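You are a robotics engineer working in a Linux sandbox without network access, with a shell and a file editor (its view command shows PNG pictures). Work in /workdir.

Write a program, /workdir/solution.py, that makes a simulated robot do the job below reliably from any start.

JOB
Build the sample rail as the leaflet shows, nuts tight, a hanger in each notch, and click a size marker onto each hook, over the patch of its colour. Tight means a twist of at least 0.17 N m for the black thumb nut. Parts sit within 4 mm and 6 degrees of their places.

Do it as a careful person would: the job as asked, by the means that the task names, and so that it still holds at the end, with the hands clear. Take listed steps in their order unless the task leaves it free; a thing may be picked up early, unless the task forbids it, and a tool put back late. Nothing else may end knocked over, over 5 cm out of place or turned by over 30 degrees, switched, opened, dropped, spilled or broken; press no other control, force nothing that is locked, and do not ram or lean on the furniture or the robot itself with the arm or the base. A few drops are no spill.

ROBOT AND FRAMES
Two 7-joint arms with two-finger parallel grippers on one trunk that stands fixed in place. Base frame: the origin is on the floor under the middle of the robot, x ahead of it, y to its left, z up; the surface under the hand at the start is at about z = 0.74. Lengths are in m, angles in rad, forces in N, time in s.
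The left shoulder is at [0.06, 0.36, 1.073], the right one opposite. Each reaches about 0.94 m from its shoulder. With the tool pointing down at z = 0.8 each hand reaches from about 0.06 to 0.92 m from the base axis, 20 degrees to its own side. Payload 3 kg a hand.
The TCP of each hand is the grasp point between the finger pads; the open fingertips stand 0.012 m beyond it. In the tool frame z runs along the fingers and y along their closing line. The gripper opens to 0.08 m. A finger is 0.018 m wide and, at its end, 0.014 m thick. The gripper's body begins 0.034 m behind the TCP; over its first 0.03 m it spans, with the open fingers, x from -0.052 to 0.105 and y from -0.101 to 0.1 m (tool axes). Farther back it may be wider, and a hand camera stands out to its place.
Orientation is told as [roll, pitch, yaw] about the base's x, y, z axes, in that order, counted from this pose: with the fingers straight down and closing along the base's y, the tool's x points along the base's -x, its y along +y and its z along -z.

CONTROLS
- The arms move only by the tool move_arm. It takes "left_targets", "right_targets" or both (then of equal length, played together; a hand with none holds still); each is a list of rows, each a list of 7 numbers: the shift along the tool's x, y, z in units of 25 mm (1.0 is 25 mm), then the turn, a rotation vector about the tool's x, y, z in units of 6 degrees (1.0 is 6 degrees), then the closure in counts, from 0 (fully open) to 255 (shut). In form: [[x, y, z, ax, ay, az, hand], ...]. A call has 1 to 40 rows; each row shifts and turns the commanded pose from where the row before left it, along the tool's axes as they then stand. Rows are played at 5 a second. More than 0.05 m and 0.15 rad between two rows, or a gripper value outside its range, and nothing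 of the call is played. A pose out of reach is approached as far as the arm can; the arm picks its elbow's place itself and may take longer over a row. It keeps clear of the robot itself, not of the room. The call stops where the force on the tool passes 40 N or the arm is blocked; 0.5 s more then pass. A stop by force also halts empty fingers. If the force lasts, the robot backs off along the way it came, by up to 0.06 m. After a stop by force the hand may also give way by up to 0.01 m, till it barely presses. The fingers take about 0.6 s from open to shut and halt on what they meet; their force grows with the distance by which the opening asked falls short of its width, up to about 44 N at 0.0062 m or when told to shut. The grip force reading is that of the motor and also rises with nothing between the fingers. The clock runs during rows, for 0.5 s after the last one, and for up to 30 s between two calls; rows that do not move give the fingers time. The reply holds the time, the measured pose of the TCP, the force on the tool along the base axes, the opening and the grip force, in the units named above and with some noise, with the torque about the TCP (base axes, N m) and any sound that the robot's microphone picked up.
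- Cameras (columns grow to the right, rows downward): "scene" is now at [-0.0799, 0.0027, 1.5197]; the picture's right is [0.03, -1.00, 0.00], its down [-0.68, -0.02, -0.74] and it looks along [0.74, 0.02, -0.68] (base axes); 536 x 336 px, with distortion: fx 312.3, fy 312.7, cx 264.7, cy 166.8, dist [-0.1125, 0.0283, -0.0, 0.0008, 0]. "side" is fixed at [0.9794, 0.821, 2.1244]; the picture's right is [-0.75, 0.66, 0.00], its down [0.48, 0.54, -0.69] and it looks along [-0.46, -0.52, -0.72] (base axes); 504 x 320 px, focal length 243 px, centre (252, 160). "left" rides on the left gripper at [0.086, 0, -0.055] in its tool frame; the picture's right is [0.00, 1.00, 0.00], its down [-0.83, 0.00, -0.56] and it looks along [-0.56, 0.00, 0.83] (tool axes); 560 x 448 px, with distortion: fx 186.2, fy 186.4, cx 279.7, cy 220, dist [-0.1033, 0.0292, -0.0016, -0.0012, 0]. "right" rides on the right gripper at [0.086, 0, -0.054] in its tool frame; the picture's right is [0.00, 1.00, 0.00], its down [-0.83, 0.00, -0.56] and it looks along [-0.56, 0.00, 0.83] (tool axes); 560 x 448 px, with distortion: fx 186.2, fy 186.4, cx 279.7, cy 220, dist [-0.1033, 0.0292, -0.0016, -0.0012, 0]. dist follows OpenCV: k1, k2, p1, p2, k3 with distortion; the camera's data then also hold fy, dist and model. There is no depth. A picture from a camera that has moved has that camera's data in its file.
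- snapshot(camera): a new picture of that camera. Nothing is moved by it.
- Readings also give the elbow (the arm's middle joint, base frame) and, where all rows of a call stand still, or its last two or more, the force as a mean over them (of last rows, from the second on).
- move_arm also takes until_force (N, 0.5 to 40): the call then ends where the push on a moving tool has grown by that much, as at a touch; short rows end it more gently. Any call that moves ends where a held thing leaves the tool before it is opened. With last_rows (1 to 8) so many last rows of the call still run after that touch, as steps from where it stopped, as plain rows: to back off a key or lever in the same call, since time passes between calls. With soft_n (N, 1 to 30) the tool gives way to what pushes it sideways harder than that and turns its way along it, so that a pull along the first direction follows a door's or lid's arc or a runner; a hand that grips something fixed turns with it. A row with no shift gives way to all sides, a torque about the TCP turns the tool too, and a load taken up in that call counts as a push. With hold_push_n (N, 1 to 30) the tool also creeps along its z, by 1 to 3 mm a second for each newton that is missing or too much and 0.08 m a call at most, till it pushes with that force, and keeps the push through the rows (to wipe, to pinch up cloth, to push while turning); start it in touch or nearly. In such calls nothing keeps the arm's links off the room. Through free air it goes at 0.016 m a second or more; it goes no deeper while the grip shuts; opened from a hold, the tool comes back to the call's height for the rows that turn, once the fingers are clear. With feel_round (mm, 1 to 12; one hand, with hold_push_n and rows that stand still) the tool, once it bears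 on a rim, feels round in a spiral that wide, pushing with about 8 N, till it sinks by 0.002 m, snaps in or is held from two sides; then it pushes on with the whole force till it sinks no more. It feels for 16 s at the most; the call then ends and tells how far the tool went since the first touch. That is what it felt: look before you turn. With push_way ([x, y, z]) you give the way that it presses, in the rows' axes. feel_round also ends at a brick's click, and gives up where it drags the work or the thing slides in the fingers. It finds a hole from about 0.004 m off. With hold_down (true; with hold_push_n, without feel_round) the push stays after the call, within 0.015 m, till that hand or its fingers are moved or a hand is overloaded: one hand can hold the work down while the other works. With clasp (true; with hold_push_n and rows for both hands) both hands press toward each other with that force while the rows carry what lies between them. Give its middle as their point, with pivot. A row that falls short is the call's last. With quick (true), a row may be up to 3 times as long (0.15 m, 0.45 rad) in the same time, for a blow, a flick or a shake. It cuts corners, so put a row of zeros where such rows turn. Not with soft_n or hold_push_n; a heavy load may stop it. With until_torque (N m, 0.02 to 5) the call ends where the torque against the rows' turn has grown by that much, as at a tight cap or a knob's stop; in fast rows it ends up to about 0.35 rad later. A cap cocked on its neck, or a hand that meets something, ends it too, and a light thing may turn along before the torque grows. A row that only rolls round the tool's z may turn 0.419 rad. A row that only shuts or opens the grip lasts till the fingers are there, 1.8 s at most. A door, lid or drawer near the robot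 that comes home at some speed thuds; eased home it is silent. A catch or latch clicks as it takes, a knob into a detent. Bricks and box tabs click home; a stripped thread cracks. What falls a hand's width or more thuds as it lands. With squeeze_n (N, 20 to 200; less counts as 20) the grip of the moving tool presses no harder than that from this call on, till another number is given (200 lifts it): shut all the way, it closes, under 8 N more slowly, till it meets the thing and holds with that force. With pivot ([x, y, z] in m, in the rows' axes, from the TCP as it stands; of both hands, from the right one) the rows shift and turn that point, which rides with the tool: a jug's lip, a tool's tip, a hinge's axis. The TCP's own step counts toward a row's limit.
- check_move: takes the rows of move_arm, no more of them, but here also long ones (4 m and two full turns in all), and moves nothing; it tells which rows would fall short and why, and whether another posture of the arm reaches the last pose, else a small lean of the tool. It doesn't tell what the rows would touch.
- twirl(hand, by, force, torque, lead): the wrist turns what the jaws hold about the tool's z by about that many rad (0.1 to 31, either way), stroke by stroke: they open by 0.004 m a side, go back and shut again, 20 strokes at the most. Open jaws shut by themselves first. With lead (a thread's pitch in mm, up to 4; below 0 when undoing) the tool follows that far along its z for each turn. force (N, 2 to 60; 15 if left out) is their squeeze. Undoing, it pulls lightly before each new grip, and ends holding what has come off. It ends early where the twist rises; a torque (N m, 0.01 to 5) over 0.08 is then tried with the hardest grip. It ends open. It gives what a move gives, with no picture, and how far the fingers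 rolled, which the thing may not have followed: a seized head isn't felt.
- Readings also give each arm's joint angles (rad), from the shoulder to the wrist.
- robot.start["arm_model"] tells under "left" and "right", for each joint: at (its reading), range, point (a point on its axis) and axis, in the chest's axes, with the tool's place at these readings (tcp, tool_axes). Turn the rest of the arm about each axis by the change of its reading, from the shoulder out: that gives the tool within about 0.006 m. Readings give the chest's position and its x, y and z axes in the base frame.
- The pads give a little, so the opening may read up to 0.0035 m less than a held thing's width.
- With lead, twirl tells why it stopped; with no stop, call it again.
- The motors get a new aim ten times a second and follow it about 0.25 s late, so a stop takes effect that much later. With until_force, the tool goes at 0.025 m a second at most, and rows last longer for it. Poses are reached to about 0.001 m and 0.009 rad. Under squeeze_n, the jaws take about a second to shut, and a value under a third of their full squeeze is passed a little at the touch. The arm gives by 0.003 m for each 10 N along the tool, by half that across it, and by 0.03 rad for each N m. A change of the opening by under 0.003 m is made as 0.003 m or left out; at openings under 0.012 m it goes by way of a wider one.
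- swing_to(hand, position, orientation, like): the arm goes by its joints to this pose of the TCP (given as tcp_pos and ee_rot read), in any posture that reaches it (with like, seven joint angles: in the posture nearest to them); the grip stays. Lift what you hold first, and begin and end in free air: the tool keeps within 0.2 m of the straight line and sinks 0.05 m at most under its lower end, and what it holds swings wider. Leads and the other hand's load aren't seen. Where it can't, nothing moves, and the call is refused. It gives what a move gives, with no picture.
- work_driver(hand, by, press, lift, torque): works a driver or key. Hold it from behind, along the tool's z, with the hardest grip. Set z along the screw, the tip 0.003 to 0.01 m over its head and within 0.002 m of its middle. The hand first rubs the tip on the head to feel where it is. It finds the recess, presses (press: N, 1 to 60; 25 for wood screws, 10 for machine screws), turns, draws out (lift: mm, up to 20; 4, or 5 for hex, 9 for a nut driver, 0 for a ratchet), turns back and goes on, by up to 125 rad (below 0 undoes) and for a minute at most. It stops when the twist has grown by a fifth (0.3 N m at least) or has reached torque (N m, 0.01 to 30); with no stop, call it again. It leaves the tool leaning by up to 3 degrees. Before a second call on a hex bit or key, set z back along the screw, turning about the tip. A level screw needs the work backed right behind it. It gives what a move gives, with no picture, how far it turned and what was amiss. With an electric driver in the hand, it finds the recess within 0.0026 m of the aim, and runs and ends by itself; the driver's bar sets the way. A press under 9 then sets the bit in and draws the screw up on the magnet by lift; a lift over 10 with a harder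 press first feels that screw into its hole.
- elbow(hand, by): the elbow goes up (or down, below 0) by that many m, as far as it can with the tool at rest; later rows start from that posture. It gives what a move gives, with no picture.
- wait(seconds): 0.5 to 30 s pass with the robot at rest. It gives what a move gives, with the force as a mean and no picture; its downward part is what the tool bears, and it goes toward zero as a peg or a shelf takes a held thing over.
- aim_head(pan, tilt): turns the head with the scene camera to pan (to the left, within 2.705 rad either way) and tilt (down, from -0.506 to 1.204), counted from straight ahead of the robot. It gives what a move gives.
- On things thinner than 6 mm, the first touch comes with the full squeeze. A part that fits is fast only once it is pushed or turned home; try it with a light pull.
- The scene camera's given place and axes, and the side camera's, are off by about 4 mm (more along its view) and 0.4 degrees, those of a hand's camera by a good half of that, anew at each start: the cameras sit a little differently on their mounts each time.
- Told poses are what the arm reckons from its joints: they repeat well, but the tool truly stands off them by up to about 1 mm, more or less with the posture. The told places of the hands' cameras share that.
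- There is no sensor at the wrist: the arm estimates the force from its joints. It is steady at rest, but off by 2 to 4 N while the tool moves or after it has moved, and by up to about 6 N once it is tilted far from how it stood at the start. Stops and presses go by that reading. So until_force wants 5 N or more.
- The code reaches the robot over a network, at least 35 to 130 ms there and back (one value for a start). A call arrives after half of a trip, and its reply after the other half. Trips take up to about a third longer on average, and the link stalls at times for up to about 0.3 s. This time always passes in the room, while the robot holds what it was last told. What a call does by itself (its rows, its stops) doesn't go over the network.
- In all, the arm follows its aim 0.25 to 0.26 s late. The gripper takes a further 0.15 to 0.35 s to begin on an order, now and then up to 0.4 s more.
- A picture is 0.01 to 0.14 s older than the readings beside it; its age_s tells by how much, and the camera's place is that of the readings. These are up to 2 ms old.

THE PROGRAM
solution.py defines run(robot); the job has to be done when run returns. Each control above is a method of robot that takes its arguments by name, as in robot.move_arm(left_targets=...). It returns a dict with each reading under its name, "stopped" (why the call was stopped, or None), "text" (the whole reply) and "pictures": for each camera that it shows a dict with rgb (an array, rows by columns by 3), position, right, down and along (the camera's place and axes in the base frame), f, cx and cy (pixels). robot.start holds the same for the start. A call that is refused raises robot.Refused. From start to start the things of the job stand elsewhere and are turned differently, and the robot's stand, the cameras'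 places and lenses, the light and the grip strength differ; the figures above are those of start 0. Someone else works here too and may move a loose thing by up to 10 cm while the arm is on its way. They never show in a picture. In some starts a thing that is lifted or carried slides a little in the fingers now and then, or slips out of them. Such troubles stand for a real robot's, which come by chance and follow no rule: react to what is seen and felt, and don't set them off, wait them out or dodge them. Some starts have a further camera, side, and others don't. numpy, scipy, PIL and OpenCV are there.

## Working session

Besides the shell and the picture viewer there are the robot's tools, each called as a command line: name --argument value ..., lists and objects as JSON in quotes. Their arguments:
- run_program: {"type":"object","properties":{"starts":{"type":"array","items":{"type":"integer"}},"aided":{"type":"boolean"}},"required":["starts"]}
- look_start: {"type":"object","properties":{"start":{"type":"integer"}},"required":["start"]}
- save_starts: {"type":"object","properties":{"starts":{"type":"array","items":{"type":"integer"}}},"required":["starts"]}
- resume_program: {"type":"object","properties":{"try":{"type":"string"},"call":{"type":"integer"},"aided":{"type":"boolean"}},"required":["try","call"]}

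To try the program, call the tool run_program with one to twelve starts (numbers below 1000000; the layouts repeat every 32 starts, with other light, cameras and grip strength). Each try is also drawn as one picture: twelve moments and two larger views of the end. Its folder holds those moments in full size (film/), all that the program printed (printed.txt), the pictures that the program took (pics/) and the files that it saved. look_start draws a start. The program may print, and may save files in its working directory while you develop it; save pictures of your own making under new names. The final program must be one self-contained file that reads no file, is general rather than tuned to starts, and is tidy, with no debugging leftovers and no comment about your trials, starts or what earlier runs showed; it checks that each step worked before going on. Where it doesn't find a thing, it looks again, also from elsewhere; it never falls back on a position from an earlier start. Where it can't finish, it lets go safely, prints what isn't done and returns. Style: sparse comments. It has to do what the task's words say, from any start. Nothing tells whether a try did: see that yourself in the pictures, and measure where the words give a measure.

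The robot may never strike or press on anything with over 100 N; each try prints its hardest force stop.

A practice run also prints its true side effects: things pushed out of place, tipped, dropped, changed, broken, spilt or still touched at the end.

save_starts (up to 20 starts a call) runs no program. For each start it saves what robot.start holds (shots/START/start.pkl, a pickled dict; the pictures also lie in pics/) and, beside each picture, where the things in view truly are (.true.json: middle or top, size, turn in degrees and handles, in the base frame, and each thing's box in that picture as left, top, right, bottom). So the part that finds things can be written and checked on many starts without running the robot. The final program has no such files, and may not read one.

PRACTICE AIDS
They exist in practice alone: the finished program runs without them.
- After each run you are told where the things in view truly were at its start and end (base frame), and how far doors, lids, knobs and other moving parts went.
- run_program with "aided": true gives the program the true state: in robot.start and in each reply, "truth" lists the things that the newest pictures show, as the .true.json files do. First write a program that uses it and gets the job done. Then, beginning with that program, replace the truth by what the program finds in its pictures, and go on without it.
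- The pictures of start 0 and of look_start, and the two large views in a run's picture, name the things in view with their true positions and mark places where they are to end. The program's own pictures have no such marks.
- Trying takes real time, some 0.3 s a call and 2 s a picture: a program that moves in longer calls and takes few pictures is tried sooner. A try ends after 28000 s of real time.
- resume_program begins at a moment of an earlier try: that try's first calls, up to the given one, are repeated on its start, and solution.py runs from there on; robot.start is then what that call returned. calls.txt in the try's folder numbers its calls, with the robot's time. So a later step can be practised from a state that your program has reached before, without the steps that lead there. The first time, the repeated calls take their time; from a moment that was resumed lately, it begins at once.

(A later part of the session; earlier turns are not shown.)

View /workdir/tmp/a.png

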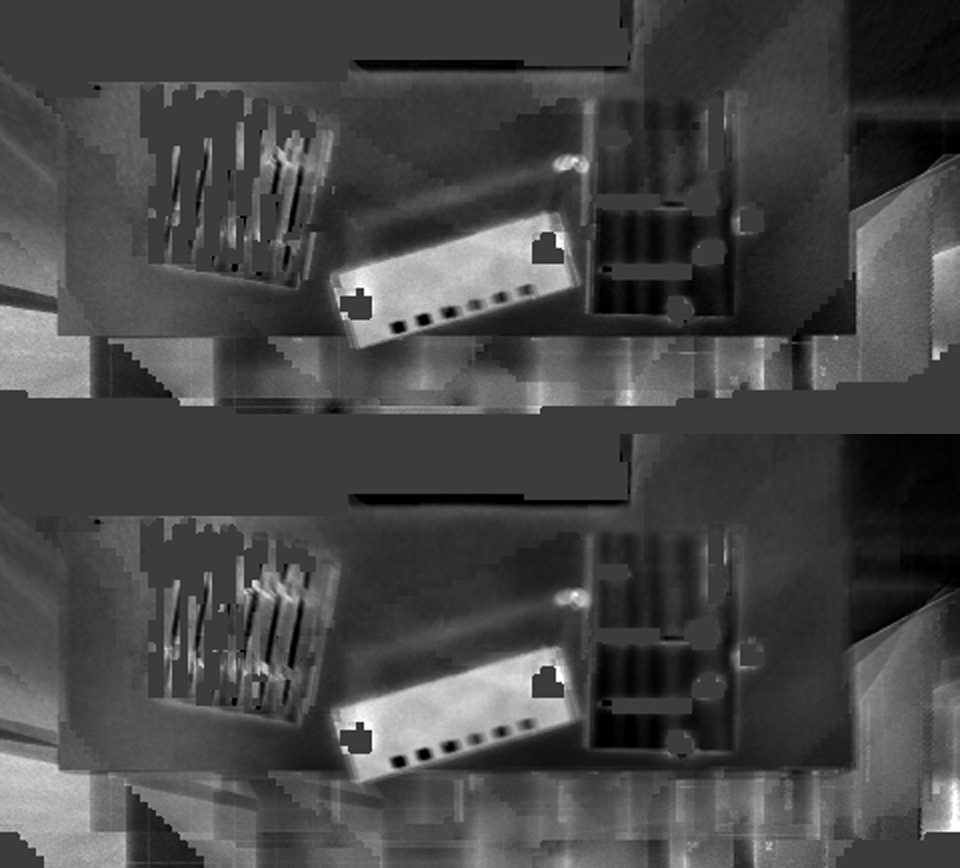

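```bash
cd /workdir && wc -l src/*.py && cat src/10_geometry.py src/20_views.py
```

```text
  223 src/10_geometry.py
  135 src/20_views.py
  176 src/25_finding.py
  166 src/30_arms.py
  230 src/40_scene.py
  262 src/50_handling.py
   94 src/60_foot.py
  339 src/70_job.py
 1625 total
"""Builds the sample rail: foot, posts, notched rail, thumb nuts, hangers and size markers."""
import itertools

import cv2
import numpy as np
from scipy import fft, ndimage
from scipy.optimize import linear_sum_assignment
from scipy.spatial import ConvexHull
from scipy.spatial.transform import Rotation

MM = 0.001
DEG = np.pi / 180
X, Y, Z = np.eye(3)
TOOL_DOWN = np.diag([-1.0, 1.0, -1.0])
TABLE = 0.74


class Trouble(Exception):
    """A step did not work."""


# ---------------------------------------------------------------- poses (4 x 4 matrices)

def rot(vector):
    return cv2.Rodrigues(np.asarray(vector, float))[0]


def rotvec(matrix):
    return Rotation.from_matrix(matrix[:3, :3]).as_rotvec()


def frame(place=(0, 0, 0), axes=np.eye(3)):
    pose = np.eye(4)
    pose[:3, :3], pose[:3, 3] = axes, place
    return pose


def shift(x=0.0, y=0.0, z=0.0):
    return frame((x, y, z))


def turn(axis, angle):
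    return frame(axes=rot(np.asarray(axis) * angle))


def flat(x, y, z, yaw):
    return frame((x, y, z), rot(Z * yaw))


def inv(pose):
    return frame(-pose[:3, :3].T @ pose[:3, 3], pose[:3, :3].T)


def apply(pose, points):
    return np.asarray(points) @ pose[:3, :3].T + pose[:3, 3]


def unit(vectors):
    vectors = np.asarray(vectors, float)
    return vectors / np.maximum(np.linalg.norm(vectors, axis=-1, keepdims=True), 1e-12)


def wrap(angle, period=2 * np.pi):
    return (angle + period / 2) % period - period / 2


def heading(vector):
    return np.arctan2(vector[1], vector[0])


def angle_between(a, b):
    return np.arccos(np.clip(unit(a) @ unit(b), -1, 1))


def aligning(a, b):
    """The least rotation that takes direction a to b."""
    return rot(unit(np.cross(a, b)) * angle_between(a, b))


def distance(a, b):
    return np.linalg.norm(a[:3, 3] - b[:3, 3])


def tool_pose(place, yaw=0.0, pitch=0.0):
    return frame(place, rot(Z * yaw) @ rot(Y * pitch) @ TOOL_DOWN)


# ---------------------------------------------------------------- shapes of the parts (given in mm)

def box(xs, ys, zs):
    return np.array(list(itertools.product(xs, ys, zs)), float)


def ring(radius, z, x=0.0, sides=12):
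    a = np.linspace(0, 2 * np.pi, sides + 1)
    return np.c_[x + radius * np.cos(a), radius * np.sin(a), np.full(sides + 1, z)]


def drum(radius, bottom, top, x=0.0):
    return np.r_[ring(radius, bottom, x), ring(radius, top, x)]


def slab(outline, thickness):
    return np.array([(x, y, z) for x, z in outline for y in (-thickness / 2, thickness / 2)], float)


def square(x, y, z, half_x, half_y):
    return [(x + i * half_x, y + j * half_y, z) for i, j in ((-1, -1), (1, -1), (1, 1), (-1, 1), (-1, -1))]


class Shape:
    """A union of convex solids and of lines drawn on them, with sample points along all edges."""

    def __init__(self, solids, lines=(), step=2.0):
        hulls = [ConvexHull(np.asarray(s, float) * MM) for s in solids]
        self.planes = [np.unique(h.equations.round(7), axis=0) for h in hulls]
        self.corners = np.concatenate([h.points[h.vertices] for h in hulls] or [np.zeros((1, 3))])
        self.middle, self.half = (self.corners.min(0) + self.corners.max(0)) / 2, np.ptp(self.corners, axis=0) / 2
        self.radius = np.linalg.norm(self.half)
        self.step = step * MM
        rows = []
        for k, hull in enumerate(hulls):
            for i, neighbours in enumerate(hull.neighbors):
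                for j in neighbours[neighbours > i]:
                    normals = hull.equations[[i, j], :3]
                    if normals[0] @ normals[1] < 0.99:
                        ends = hull.points[np.intersect1d(hull.simplices[i], hull.simplices[j])]
                        edge = self._samples(*ends, normals)
                        for other in self.planes[:k] + self.planes[k + 1:]:
                            edge = edge[(edge[:, :3] @ other[:, :3].T + other[:, 3]).max(1) > 0.05 * MM]
                        rows.append(edge)
        for line in lines:
            line = np.asarray(line, float) * MM
            rows += [self._samples(a, b, np.zeros((2, 3))) for a, b in zip(line, line[1:])]
        rows = np.concatenate(rows)
        self.points, self.tangents, self.normals = rows[:, :3], rows[:, 3:6], rows[:, 6:].reshape(-1, 2, 3)
        self.sharp = (self.normals[:, 0] * self.normals[:, 1]).sum(1) < 0.6

    def _samples(self, a, b, normals):
        n = max(1, round(np.linalg.norm(b - a) / self.step))
        points = a + np.outer((np.arange(n) + 0.5) / n, b - a)
        return np.c_[points, np.tile(np.r_[(b - a) / n, normals.ravel()], (n, 1))]

    def gap(self, points):
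        """A lower bound of each point's distance from the shape, below 0 inside."""
        return np.min([(points @ p[:, :3].T + p[:, 3]).max(-1) for p in self.planes], axis=0)

    def least_gap(self, points, enough):
        near = (np.abs(points - self.middle) < self.half + enough).all(1)
        return self.gap(points[near]).min(initial=enough) if near.any() else enough

    def hides(self, points, eye, margin):
        """Which of the points the shape, grown by margin, hides from the eye."""
        hidden = np.zeros(len(points), bool)
        if np.linalg.norm(np.cross(unit(points - eye), self.middle - eye), axis=1).min(initial=9) > self.radius + margin:
            return hidden
        for p in self.planes:
            near = points @ p[:, :3].T + p[:, 3] - margin
            rate = (eye - points) @ p[:, :3].T + 1e-12
            enter = np.where(rate < 0, -near / rate, 0).max(1)
            leave = np.where(rate > 0, -near / rate, 1).min(1)
            hidden |= enter < leave
        return hidden


SOCKET_X, SOCKET_TOP, PLATE_TOP = 148 * MM, 39 * MM, 10 * MM
POST_LENGTH, STUD_LENGTH, EYE_HEIGHT, NOTCH_FLOOR = 160 * MM, 26 * MM, 14 * MM, 14 * MM
NUT_HEIGHT, BOARD_TOP, RIB_TOP = 12 * MM, 8 * MM, 16 * MM
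HANGER_DROP, HANGER_PITCH = 116 * MM, 36 * MM
NOTCHES = (np.arange(6) - 2.5) * 40 * MM
PATCHES = np.array([(x, -46 * MM, PLATE_TOP) for x in NOTCHES])

FOOT = Shape([box((-172, 172), (-60, 60), (0, 10))]
             + [box((x - 13.5, x + 13.5), (-13.5, 13.5), (10, 39)) for x in (-148, 148)],
             [square(x / MM, -46, 10, 9.5, 8.5) for x in NOTCHES], step=3)
POST = Shape([box((-9, 9), (-9, 9), (0, 160)), drum(2.5, 160, 186)])
RAIL = Shape([box((-137, 137), (-4.2, 4.2), (0, 14))]
             + [box((x - 11, x + 11), (-9, 9), (0, 14)) for x in (-148, 148)]
             + [slab([(x - 15, 14), (x + 15, 14), (x + 10, 18), (x - 10, 18)], 8) for x in range(-120, 121, 40)],
             [ring(4.2, z, x) for x in (-148, 148) for z in (0, 14)])
NUT = Shape([drum(12.2, -6, 6)], [ring(3, z) for z in (-6, 6)])
MARKER = Shape([box((-14, 14), (-8, 8), (-10, 10))], step=1.5)
HANGER = Shape([slab(outline, 7) for outline in (
    [(-116, -116), (116, -116), (117, -109), (-117, -109)],
    [(-19, -61), (19, -61), (19, -49.5), (-19, -49.5)],
    [(-10, -49.5), (4, -49.5), (-8, -26), (-17, -26)],
    [(-17, -26), (-8, -26), (-5.5, 0), (-13.5, 0)],
    [(-13.5, 0), (13.5, 0), (12, 6), (-12, 6)],
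    [(5.5, 0), (13.5, 0), (14, -12), (8, -14)],
    *([(s * 19, -61), (s * 19, -49.5), (s * 117, -85), (s * 112, -95)] for s in (-1, 1)),
    *([(s * 117, -85), (s * 120, -94), (s * 117, -109), (s * 112, -109), (s * 112, -95)] for s in (-1, 1)))]
    + [slab([(-8, 6), (8, 6), (6, 13), (-6, 13)], 3)])
BOARD = Shape([box((-165, 165), (-105, 105), (0, 8))]
              + [box((x - 4, x + 4), (y, 95), (8, 16)) for x, y in ((-100, -42), (0, -42), (100, 61))], step=4)
RACK = Shape([box((-125, 125), (-111, 111), (0, 8))], step=6)
LEAFLET = Shape([box((0, 3), (-211, 211), (0, 300))], step=8)
CLUTTER = Shape([box((-20, 200), (215, 700), (0, 100))], step=10)
EDGE = Shape([], [[(0, -400, 0), (0, 400, 0)]], step=6)
PADS = Shape([], [[(9.9, s * 43, 7.8), (9.9, s * 49, 7.8), (9.9, s * 49, -5.7), (-8.1, s * 49, -5.7), (-8.1, s * 41, -5.7)]
                  for s in (-1, 1)], step=1)
FINGER = Shape([box((-10, 10), (0, 13.5), (-7, 11.5)),
                np.r_[box((-10, 10), (8, 14), (-7,)), box((-11, 11), (10, 27), (-25, -34))]])
PALM = Shape([box((-23, 23), (-102, 102), (-120, -34)), box((-52, -23), (-17, 17), (-85, -44)),
              drum(45, -260, -120)], step=5)
CAMERA = Shape([slab([(89, -48), (108, -70), (92, -86), (72, -62)], 28),
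                slab([(80, -64), (80, -80), (23, -104), (23, -90)], 14)], step=4)
WRIST = Shape([drum(70, -70, 70)], step=15)


def gripper(pose, gap):
    """The gripper's pieces with their poses; the camera comes last."""
    return [(FINGER, pose @ shift(y=gap / 2)), (FINGER, pose @ turn(Z, np.pi) @ shift(y=gap / 2)),
            (PALM, pose), (CAMERA, pose)]


def resting(shape, attitude, level):
    """The shape's pose with its middle over the origin and its underside `level` above the table."""
    pose = attitude @ frame(-shape.middle)
    return shift(z=TABLE + level - apply(pose, shape.corners)[:, 2].min()) @ pose


def turned_about(point, rotation, pose):
    return frame(point, rotation) @ frame(-point) @ pose


# ---------------------------------------------------------------- pictures

COLOURS = ('yellow', 'orange', 'red', 'purple', 'blue', 'green')
# log(red / green) and log(blue / green)
TINTS = dict(yellow=(0.18, -0.95), orange=(0.5, -0.62), red=(1.0, -0.1), purple=(0.32, 0.55), blue=(-0.47, 0.47),
             green=(-0.63, -0.5), wood=(0.19, -0.32), grey=(0.0, 0.0))


class View:
    """A picture with its camera. `blocks` lists (shape, pose) of what rides in front of the lens."""

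    def __init__(self, picture, mount=np.eye(4), blocks=()):
        u, _, v = np.linalg.svd(np.array([picture['right'], picture['down'], picture['along']], float).T)
        self.told = frame(picture['position'], u @ v)
        self.pose = self.told @ mount
        self.focal = np.array([picture['f'], picture.get('fy', picture['f'])], float)
        self.centre = np.array([picture['cx'], picture['cy']]) - 0.5
        self.lens = np.array(picture.get('dist', np.zeros(5)), float)
        self.rgb = np.asarray(picture['rgb'], np.float32)
        self.size = np.array(self.rgb.shape[1::-1])
        self.blocks = list(blocks)
        smooth, level = (cv2.GaussianBlur(self.rgb, (0, 0), blur) for blur in (0.6, 4))
        self.slopes = [cv2.Scharr(smooth, cv2.CV_32F, *d) / (32 * (level + 20)) for d in ((1, 0), (0, 1))]
        self.grain = max(3 * np.median(np.linalg.norm(self.slopes[0], axis=2)), 0.02)
        tint = np.log((smooth[..., ::2] + 8) / (smooth[..., 1:2] + 8))
        tint -= np.median(tint[np.linalg.norm(tint, axis=2) < 0.2], axis=0)
        self.tints = np.linalg.norm(tint[:, :, None] - np.float32(list(TINTS.values())), axis=3).argmin(2)

    @property
    def eye(self):
        return self.pose[:3, 3]

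    def pixels(self, points, pose=None):
        q = apply(inv(self.pose if pose is None else pose), points)
        x, y = np.moveaxis(np.clip(q[..., :2] / np.maximum(q[..., 2:], 1e-4), -3, 3), -1, 0)
        k1, k2, p1, p2, k3 = self.lens
        r = x * x + y * y
        radial = 1 + r * (k1 + r * (k2 + r * k3))
        return np.stack([x * radial + 2 * p1 * x * y + p2 * (r + 2 * x * x),
                         y * radial + p1 * (r + 2 * y * y) + 2 * p2 * x * y], -1) * self.focal + self.centre

    def sees(self, points, others=()):
        uv = self.pixels(points)
        seen = (uv > 3).all(1) & (uv < self.size - 4).all(1) & (apply(inv(self.pose), points)[:, 2] > 0.01)
        for shape, pose in [*self.blocks, *others]:
            back = inv(pose)
            seen[seen] = ~shape.hides(apply(back, points[seen]), apply(back, self.eye), 0.7 * MM)
        return seen

    def read(self, image, uv):
        uv = uv.astype(np.float32)
        return cv2.remap(image, uv[..., 0], uv[..., 1], cv2.INTER_LINEAR, borderMode=cv2.BORDER_REPLICATE)

    def colours(self, points):
        return self.read(self.rgb, self.pixels(points))

    def mask(self, tint):
        return np.float32(self.tints == list(TINTS).index(tint))

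    def edges(self, uv, normals, reach):
        """Offsets and strengths (0 to 1) of the clearest edges along each normal."""
        offsets = np.arange(-reach - 1, reach + 1.1, 0.5)
        line = uv[:, None] + offsets[None, :, None] * normals[:, None]
        gx, gy = (self.read(s, line) for s in self.slopes)
        nx, ny = normals[:, 0, None, None], normals[:, 1, None, None]
        rise = np.linalg.norm(gx * nx + gy * ny, axis=2)
        clear = np.maximum(rise - np.linalg.norm(gy * nx - gx * ny, axis=2), 0)[:, 2:-2]
        before, here, after = rise[:, :-4], rise[:, 2:-2], rise[:, 4:]
        peak = (here >= rise[:, 1:-3]) & (here > rise[:, 3:-1]) & (here > (before + after) / 2)
        exact = offsets[2:-2] + np.clip((after - before) / (2 * (2 * here - before - after) + 1e-9), -0.6, 0.6)
        strength = peak * clear ** 2 / (clear ** 2 + 2 * self.grain ** 2)
        best = np.argsort(-strength, axis=1)[:, :8]
        return np.take_along_axis(exact, best, 1), np.take_along_axis(strength, best, 1)


def outline(shape, pose, view, others=()):
    """The shape's edge points in a view, their normals in the picture, their weights, and which are not hidden."""
    eye = apply(inv(pose), view.eye)
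    facing = (shape.normals * unit(eye - shape.points)[:, None]).sum(2) >= 0
    keep = (facing[:, 0] != facing[:, 1]) | (facing.all(1) & shape.sharp)
    keep[keep] = ~shape.hides(shape.points[keep], eye, -0.05 * MM)
    keep[keep] = view.sees(apply(pose, shape.points[keep]))
    points, along = shape.points[keep], shape.tangents[keep]
    step = view.pixels(apply(pose, points + along / 2)) - view.pixels(apply(pose, points - along / 2))
    weights = np.minimum(np.linalg.norm(step, axis=1) / 3, 1.5)
    return points, unit(step) @ [[0, 1], [-1, 0]], weights, view.sees(apply(pose, points), others)


def fit(shape, start, views, shifts, turns, axes=None, others=(), tries=120):
    """The pose near `start` whose edges match the views best, and the share of its edges that match.

    shifts (mm) and turns (degrees) tell how far off `start` may be, along and about `axes`
    (by default the base axes, at the shape's middle).
    """
    axes = frame(apply(start, shape.middle)) if axes is None else axes
    spread = np.r_[np.broadcast_to(shifts, 3) * MM, np.broadcast_to(turns, 3) * DEG]
    random = np.random.default_rng(0)
    state, score = np.zeros(6), 0.0

    def posed(d):
        return axes @ frame(d[:3] * spread[:3], rot(d[3:] * spread[3:])) @ inv(axes) @ start

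    for scatter, count in ((1.0, tries), (0.25, tries // 4), (0.0, 1), (0.0, 1)):
        poses = [posed(state + 0.01 * d) for d in np.r_[np.zeros((1, 6)), np.eye(6)]]
        found, total = [], 5
        for view in views:
            points, normals, weights, free = outline(shape, poses[0], view, others)
            total += weights @ np.where(free, 1, 0.3)
            stride = 1 + free.sum() // 400 if scatter else 1
            points, normals, weights = points[free][::stride], normals[free][::stride], weights[free][::stride] * stride
            if len(points):
                uv = np.array([view.pixels(apply(p, points)) for p in poses])
                rates = ((uv[1:] - uv[0]) * normals).sum(2).T / 0.01
                reach = int(np.clip(2.5 * scatter * np.percentile(np.linalg.norm(rates, axis=1), 90), 4, 50))
                found.append((rates, weights, *view.edges(uv[0], normals, reach)))
        if not found:
            return start, 0.0
        rates, weights, offsets, strengths = (np.concatenate(a).astype(np.float32) for a in zip(*found))
        steps = random.uniform(-1.7, 1.7, (count, 6)) * scatter * (spread > 0)
        steps[0] = 0
        widest = np.clip(0.3 * scatter * np.median(np.linalg.norm(rates, axis=1)), 1.0, 5.0)
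        outer = (rates[:, :, None] * rates[:, None, :]).reshape(-1, 36)
        for blur in np.geomspace(widest, 0.7, 9):
            miss = offsets - (steps.astype(np.float32) @ rates.T)[:, :, None]
            match = strengths * np.exp(miss * miss * np.float32(-0.5 / blur ** 2))
            share = match * (weights / (match.sum(2) + 0.15))[:, :, None] * np.float32(0.25 / blur ** 2)
            normal = (share.sum(2) @ outer).reshape(-1, 6, 6) + np.eye(6)
            steps = np.linalg.solve(normal, ((share * offsets).sum(2) @ rates - state)[:, :, None])[:, :, 0]
        miss = offsets - (steps @ rates.T)[:, :, None]
        scores = (strengths * np.exp(-0.5 * miss ** 2)).max(2) @ weights / total
        best = np.argmax(scores - 0.005 * ((state + steps) ** 2).sum(1))
        state, score = state + steps[best], scores[best]
    return posed(state), score
```

```bash
cd /workdir && cat src/25_finding.py src/30_arms.py
```

```text
# ---------------------------------------------------------------- finding things

def camera_mount(pictures, lens):
    """How a hand's camera sits off its told place, from the open finger pads in its pictures."""
    still = dict(pictures[0], position=lens[:3, 3], right=lens[:3, 0], down=lens[:3, 1], along=lens[:3, 2],
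                 rgb=np.median([p['rgb'] for p in pictures], axis=0))
    view = View(still)
    pad = view.colours(np.array([[(4 * MM, y, -3 * MM) for y in (-45 * MM, 45 * MM)]])).mean()
    rough, _ = fit(PADS, np.eye(4), [View(dict(still, rgb=np.minimum(still['rgb'], 1.5 * pad + 10)))], 3, 0)
    exact, _ = fit(PADS, rough, [view], 0.5, 0)
    return frame(-lens[:3, :3].T @ exact[:3, 3])


class Grid:
    """Square cells over a piece of the table."""

    def __init__(self, low, high, cell):
        self.low, self.cell = np.array(low, float), cell
        self.xy = np.stack(np.meshgrid(*(np.arange(a, b, cell) for a, b in zip(low, high)), indexing='ij'), -1)
        self.shape = self.xy.shape[:2]

    def at(self, z):
        return np.dstack([self.xy, np.full(self.shape, z)])

    def seen(self, view, z, others=()):
        points = self.at(z)[::4, ::4]
        seen = view.sees(points.reshape(-1, 3), others).reshape(points.shape[:2])
        return cv2.resize(seen.astype(np.float32), self.shape[::-1]) > 0.99

    def peaks(self, scores, apart, count):
        """The cells of the highest local maxima."""
        cells = np.argwhere((scores == ndimage.maximum_filter(scores, 2 * int(apart / self.cell) + 1)) & (scores > 0))
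        return [tuple(c) for c in cells[np.argsort(-scores[tuple(cells.T)])[:count]]]

    def merge(self, views, z, measure, others=()):
        """The mean of a measure over the views that show each cell."""
        points, seen = self.at(z), [self.seen(view, z, others) for view in views]
        return sum(s * measure(view, view.pixels(points)) for s, view in zip(seen, views)) / (sum(seen) + 0.3)

    def match(self, field, places, weights, yaws, count, spins=0):
        """Where weighted places (complex numbers) cover the most of a field, as poses at height 0."""
        spectrum, scores = fft.fft2(field), []
        for spin in np.exp(1j * np.asarray(yaws)):
            cells, stamp = np.round(places * spin / self.cell), np.zeros(self.shape, complex)
            np.add.at(stamp, (cells.real.astype(int) % self.shape[0], cells.imag.astype(int) % self.shape[1]),
                      weights * spin ** spins)
            scores.append(np.float32(fft.ifft2(spectrum * fft.fft2(stamp).conj()).real))
        best = np.argmax(scores, axis=0)
        return [flat(*self.xy[c], 0, yaws[best[c]]) for c in self.peaks(np.max(scores, axis=0), 12 * MM, count)]


def edge_field(view, uv):
    """Clearness and doubled direction of the edges in a resampled picture, as complex numbers."""
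    image = np.log(cv2.GaussianBlur(view.read(view.rgb, uv), (0, 0), 0.8) + 20)
    field = ((np.gradient(image, axis=0) + 1j * np.gradient(image, axis=1)) ** 2).sum(2)
    return field / (np.abs(field) + 0.08 ** 2)


def dark_field(view, uv):
    return np.log(110 / (view.read(view.rgb, uv).max(2) + 10))


def tint_field(tint):
    return lambda view, uv: view.read(view.mask(tint), uv)


def search_edges(shape, rest, views, grid, yaws, count, others=(), level=None, within=1):
    """Likely poses of a shape that lies as in `rest` but for its place and yaw, by the edges of its upper side."""
    points, along = apply(rest, shape.points), unit(shape.tangents @ rest[:3, :3].T)
    keep = (np.abs(along[:, 2]) < 0.7) & (((shape.normals @ rest[2, :3]).max(1) > 0.4) | ~shape.normals.any((1, 2)))
    level = np.median(points[keep, 2]) if level is None else level
    keep &= np.abs(points[:, 2] - level) < 4.5 * MM
    places, directions = points[keep, :2] @ [1, 1j], along[keep, :2] @ [1, 1j]
    field = grid.merge(views, level, edge_field, others) * within
    return [pose @ rest for pose in grid.match(field, places, -directions ** 2, np.asarray(yaws) * DEG, count, 2)]


def search_patch(field, grid, half, rim, yaws, count):
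    """Likely poses of a rectangle within which a field is high, and low on a rim around it."""
    places = Grid(-np.add(half, rim), np.add(half, rim), grid.cell).xy.reshape(-1, 2) + grid.cell / 2
    inside = (np.abs(places) < half).all(1)
    return grid.match(field, places @ [1, 1j], inside / inside.sum() - ~inside / (~inside).sum(), np.asarray(yaws) * DEG, count)


def best_fit(shape, starts, views, shifts, turns, others=()):
    return max((fit(shape, start, views, shifts, turns, others=others, tries=40) for start in starts),
               key=lambda found: found[1], default=(None, 0.0))


def marker_guesses(colour, place, views):
    """Poses near `place` in which a marker's outline matches the blots of its colour."""
    angles = np.arange(24) * 15 * DEG
    ways, blots = np.array([np.cos(angles), np.sin(angles)]), []
    for view in views:
        centre, size = view.pixels(place), view.focal[0] / np.linalg.norm(place - view.eye) * MM
        labels, _ = ndimage.label(cv2.morphologyEx(view.mask(colour), cv2.MORPH_OPEN, np.ones((3, 3))))
        cells = np.argwhere(labels)[:, ::-1]
        ids, away = labels[labels > 0], np.linalg.norm(cells - centre, axis=1) / size
        cells = cells[np.isin(ids, ids[away < 12]) & (away < 40)]
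        if len(cells) > (8 * size) ** 2 and view.sees(place + MARKER.corners).all():
            blots.append((view, size, (cells @ ways).max(0) + 1.5))
    if not blots:
        return []
    axes = Rotation.from_matrix([rot(Z * yaw) @ rot(a * 90 * DEG) for a in (Z, X, Y) for yaw in angles[:12]])
    places, core = np.tile(place, (len(axes), 1)), MARKER.corners - 1.5 * MM * np.sign(MARKER.corners)
    for k in range(16):
        arms = core @ axes.as_matrix().transpose(0, 2, 1)
        nudged = places[:, None] + arms + np.array([0 * arms, *(0 * arms + MM * a for a in np.eye(3)),
                                                    *(np.cross(0.05 * a, arms) for a in np.eye(3))])
        reach = np.concatenate([((view.pixels(nudged) @ ways).max(2) - edge) / size + 1 for view, size, edge in blots], 2)
        miss, rates = reach[0], (reach[1:] - reach[0]).transpose(1, 0, 2)
        weights = 1 / (1 + (miss / np.where(miss > 0, 1, 2) / max(1, 4 - k / 2)) ** 2)
        stiffness = np.diag([0.1, 0.1, 0.5, *[30 if k < 6 else 1] * 2, 0.1])
        step = -np.linalg.solve((rates * weights[:, None]) @ rates.transpose(0, 2, 1) + stiffness,
                                rates @ (weights * miss)[:, :, None])[:, :, 0]
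        places, axes = places + MM * step[:, :3], Rotation.from_rotvec(0.05 * step[:, 3:]) * axes
    costs = np.minimum(np.abs(miss), 3).mean(1)
    guesses = []
    for k in np.argsort(costs):
        if all(np.abs(np.diag(axes[k].as_matrix().T @ g[:3, :3])).min() < 0.97 for g in guesses):
            guesses.append(frame(places[k], axes[k].as_matrix()))
    return guesses[:5]


def face_shades(pose, views, axis, sign):
    """For each view of a marker's face: its weight, and the brightness of the middle's extremes against the rim."""
    half = MARKER.corners.max(0)
    long, short = (k for k in range(3) if k != axis)
    points = np.zeros((11, 11, 3))
    points[..., axis] = sign * half[axis]
    points[..., long], points[..., short] = np.meshgrid(np.linspace(-0.6, 0.6, 11) * half[long],
                                                        np.linspace(-0.8, 0.8, 11) * half[short])
    points = apply(pose, points)
    for view in views:
        sight = view.eye - points[5, 5]
        facing = sign * pose[:3, axis] @ unit(sight)
        if facing > 0.25 and view.sees(points[5]).all():
            shade = view.colours(points)
            rim = max(np.median(shade[row], axis=0).sum() for row in (0, -1))
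            yield (facing * 0.12 / np.linalg.norm(sight)) ** 2, np.median(shade[3:8].sum(2), axis=1).min() / rim, \
                np.percentile(shade[2:9].min(2), 90) * 3 / rim


def fit_marker(colour, place, views, others=()):
    """A marker's pose with its slot along -z, how well it matches, and how clearly the slot's side shows."""
    found = []
    for guess in marker_guesses(colour, place, views):
        pose, score = fit(MARKER, guess, views, 1, 4, others=others, tries=40)
        digits = [(weight, (white > 0.9) == (axis == 1)) for axis in range(3) for sign in (-1, 1)
                  for weight, _, white in face_shades(pose, views, axis, sign)]
        agree = sum(w * ok for w, ok in digits) / (sum(w for w, _ in digits) + 1e-6)
        slot = sum(-sign * weight * np.clip((0.78 - dark) / 0.15, -1, 1) for sign in (-1, 1)
                   for weight, dark, _ in face_shades(pose, views, 2, sign))
        found.append((score + 0.2 * (agree - 1), pose if slot > 0 else pose @ turn(X, np.pi), abs(slot)))
    score, pose, slot = max(found, key=lambda f: f[0], default=(0.0, None, 0.0))
    return pose, score, slot


def nearest(views, place):
    return sorted((v for v in views if v.sees(place[None])[0]), key=lambda v: np.linalg.norm(v.eye - place))[:3]


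def fit_nut(place, views, others=()):
    """A nut near `place`, level or leaning; what isn't black gets no score."""
    starts = [frame(place, rot(a * 18 * DEG)) for a in (0 * X, X, -X, Y, -Y)]
    pose, score = best_fit(NUT, starts, views, 4.5, (6, 6, 0), others)
    top = apply(pose, ring(8, 6) * MM)[None]
    return pose, score * all(np.median(v.colours(top).max(2)) < 0.75 * np.median(v.rgb) for v in views)


def fit_hanger(pose, views, others=()):
    """A hanger that stands on its bar near `pose`, upright or leaning."""
    bar = pose @ shift(z=-HANGER_DROP)
    return fit(HANGER, pose, views, (3, 1.5, 0.5), (5, 0, 1), bar, others)


# ---------------------------------------------------------------- arms

STRETCHED = 0.5


class Chain:
    """An arm's joints, for telling which tool poses it reaches and where its links then lie."""

    def __init__(self, model, chest):
        self.zero = np.array(model['at'])
        self.low, self.high = np.array(model['range']).T
        self.points = apply(chest, model['point'])
        self.axes = unit(model['axis']) @ chest[:3, :3].T
        self.tool = chest @ frame(model['tcp'], np.array(model['tool_axes']).T)
        self.shoulder = self.points[0]

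    def forward(self, angles):
        """Tool poses, joint points and joint axes for rows of joint angles."""
        poses = np.tile(np.eye(4), (len(angles), 1, 1))
        points, axes = np.zeros((2, len(angles), 7, 3))
        for k, (point, axis) in enumerate(zip(self.points, self.axes)):
            points[:, k], axes[:, k] = poses[:, :3, :3] @ point + poses[:, :3, 3], poses[:, :3, :3] @ axis
            joint = np.tile(np.eye(4), (len(angles), 1, 1))
            joint[:, :3, :3] = Rotation.from_rotvec(np.outer(angles[:, k] - self.zero[k], axis)).as_matrix()
            joint[:, :3, 3] = point - joint[:, :3, :3] @ point
            poses = poses @ joint
        return poses @ self.tool, points, axes

    def solve(self, goals):
        """For each goal, the least room (rad) left to a joint's stop or to a stretched elbow, and the joint points."""
        goals = np.reshape(goals, (-1, 4, 4))
        angles = np.tile(np.r_[0, 0.5, 0, 1.5, 0, 1.1, 0], (len(goals), 1))
        angles[:, 0] = np.arctan2(*(goals[:, 1::-1, 3] - self.shoulder[1::-1]).T) * self.axes[0, 2]
        for k in range(24):
            poses, points, axes = self.forward(angles)
            twist = Rotation.from_matrix(goals[:, :3, :3] @ poses[:, :3, :3].transpose(0, 2, 1)).as_rotvec()
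            if k == 0:
                angles[:, 6] += (twist * axes[:, 6]).sum(1)
                continue
            miss = np.c_[goals[:, :3, 3] - poses[:, :3, 3], 0.3 * twist]
            rates = np.concatenate([np.cross(axes, poses[:, None, :3, 3] - points), 0.3 * axes], 2)
            drift = -0.3 * (k < 16) * angles * [0, 0, 1, 0, 0.2, 0, 0]
            rest = miss - (drift[:, None] @ rates)[:, 0]
            pull = np.linalg.solve(rates.transpose(0, 2, 1) @ rates + 2e-4 * np.eye(6), rest[:, :, None])
            change = drift + (rates @ pull)[:, :, 0]
            angles += change / np.maximum(np.abs(change).max(1, keepdims=True) / 0.4, 1)
            angles[:, 3] = np.maximum(angles[:, 3], STRETCHED)
        middle = (self.low + self.high) / 2
        angles = middle + wrap(angles - middle)
        room = np.minimum(angles - self.low, self.high - angles).min(1)
        room = np.minimum(room, angles[:, 3] - STRETCHED) - 50 * np.linalg.norm(miss, axis=1)
        return room, points


class Arm:
    """One arm with its gripper and camera.

    `aim` is the pose that it was last told, `hold` the pose of the held thing in the tool's frame.
    """

    def __init__(self, body, side):
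        self.body, self.side = body, side
        start = body.robot.start
        self.chain = Chain(start['arm_model'][side], frame(start['chest position'], np.array(start['chest axes']).T))
        self.aim, self.closure, self.grip, self.hold = self.pose, 0, None, None
        picture = start['pictures'][side]
        self.lens = inv(self.pose) @ View(picture).told
        self.mount = camera_mount([picture], self.lens)

    def reading(self, name):
        return np.array(self.body.readings[f'{self.side}_{name}'], float)

    @property
    def pose(self):
        return frame(self.reading('tcp_pos'), Rotation.from_euler('xyz', self.reading('ee_rot')).as_matrix() @ TOOL_DOWN)

    @property
    def gap(self):
        return float(self.reading('finger_gap'))

    @property
    def held(self):
        return self.grip and self.grip.thing

    def pieces(self, pose):
        return gripper(pose, self.gap) + ([(self.held.shape, pose @ self.hold)] if self.held else [])

    def range_to(self, point):
        return np.linalg.norm((point - self.chain.shoulder)[:2])

    def look(self):
        view = View(self.body.snapshot(self.side), self.mount)
        view.tool = view.told @ inv(self.lens)
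        view.blocks = gripper(view.tool, self.gap)[:-1]
        return view

    def lean_and_spin(self, pose):
        """A pose's tilt from upright and its turn about the tool, counted within the wrist's travel."""
        lean = aligning(-Z, pose[:3, 2])
        middle = heading(pose[:3, 3] - self.chain.shoulder) - np.sign(self.chain.shoulder[1]) * 45 * DEG
        return rotvec(lean), middle + wrap(heading(lean.T @ -pose[:3, 0]) - middle)

    def way(self, start, goal, step, swing):
        (lean, spin), (end_lean, end_spin) = self.lean_and_spin(start), self.lean_and_spin(goal)
        angle = np.linalg.norm(end_lean - lean) + abs(end_spin - spin)
        count = max(1, int(np.ceil(max(distance(start, goal) / step, angle / swing))))
        return [frame(start[:3, 3] + t * (goal[:3, 3] - start[:3, 3]),
                      rot(lean + t * (end_lean - lean)) @ rot(Z * (spin + t * (end_spin - spin))) @ TOOL_DOWN)
                for t in np.arange(1, count + 1) / count]

    def play(self, poses, **options):
        """Sends the tool through these poses, one a row. Returns why it was stopped, if it was."""
        steps = [inv(a) @ b for a, b in zip([self.aim, *poses], poses)]
        rows = [[*map(float, s[:3, 3] / 0.025), *map(float, rotvec(s) / (6 * DEG)), self.closure] for s in steps]
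        self.aim = poses[-1]
        for k in range(0, len(rows), 40):
            reply = self.body.call('move_arm', **{f'{self.side}_targets': rows[k:k + 40]}, **options)
            if reply['stopped'] or 'out of reach' in reply['text']:
                self.aim = self.pose
                return reply['stopped'] or 'out of reach'
        return None

    def move(self, *goals, step=48 * MM, swing=0.145, rest=0, **options):
        poses = []
        for start, goal in zip([self.aim, *goals], goals):
            poses += poses[-1:] + self.way(start, goal, step, swing)
        return self.play(poses + poses[-1:] * rest, **options)

    def settle(self, goal, within=0.4 * MM):
        """Takes out what is left between the tool and a goal in free air."""
        for _ in range(3):
            self.aim = self.pose
            if distance(self.aim, goal) < within and np.linalg.norm(rotvec(inv(self.aim) @ goal)) < 0.008:
                return
            self.move(goal, step=10 * MM)
        self.aim = self.pose

    def open(self, gap=0.08, **options):
        self.closure = round(255 * float(np.clip(1 - gap / 0.08, 0, 1)))
        return self.play([self.aim] * 2, **options)


class Body:
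    """The robot with its latest readings."""

    def __init__(self, robot):
        self.robot, self.readings = robot, dict(robot.start)
        self.arms = [Arm(self, 'left'), Arm(self, 'right')]
        self.heard = ''

    def call(self, name, **arguments):
        try:
            reply = getattr(self.robot, name)(**arguments)
        except self.robot.Refused as refusal:
            raise Trouble(f'{name} was refused: {refusal}') from refusal
        self.readings.update(reply)
        self.heard += ''.join(line for line in reply['text'].splitlines() if line.startswith('heard'))
        return reply

    def snapshot(self, camera):
        return self.call('snapshot', camera=camera)['pictures'][camera]

    def nearer_arm(self, point):
        return min(self.arms, key=lambda arm: arm.range_to(point))
```

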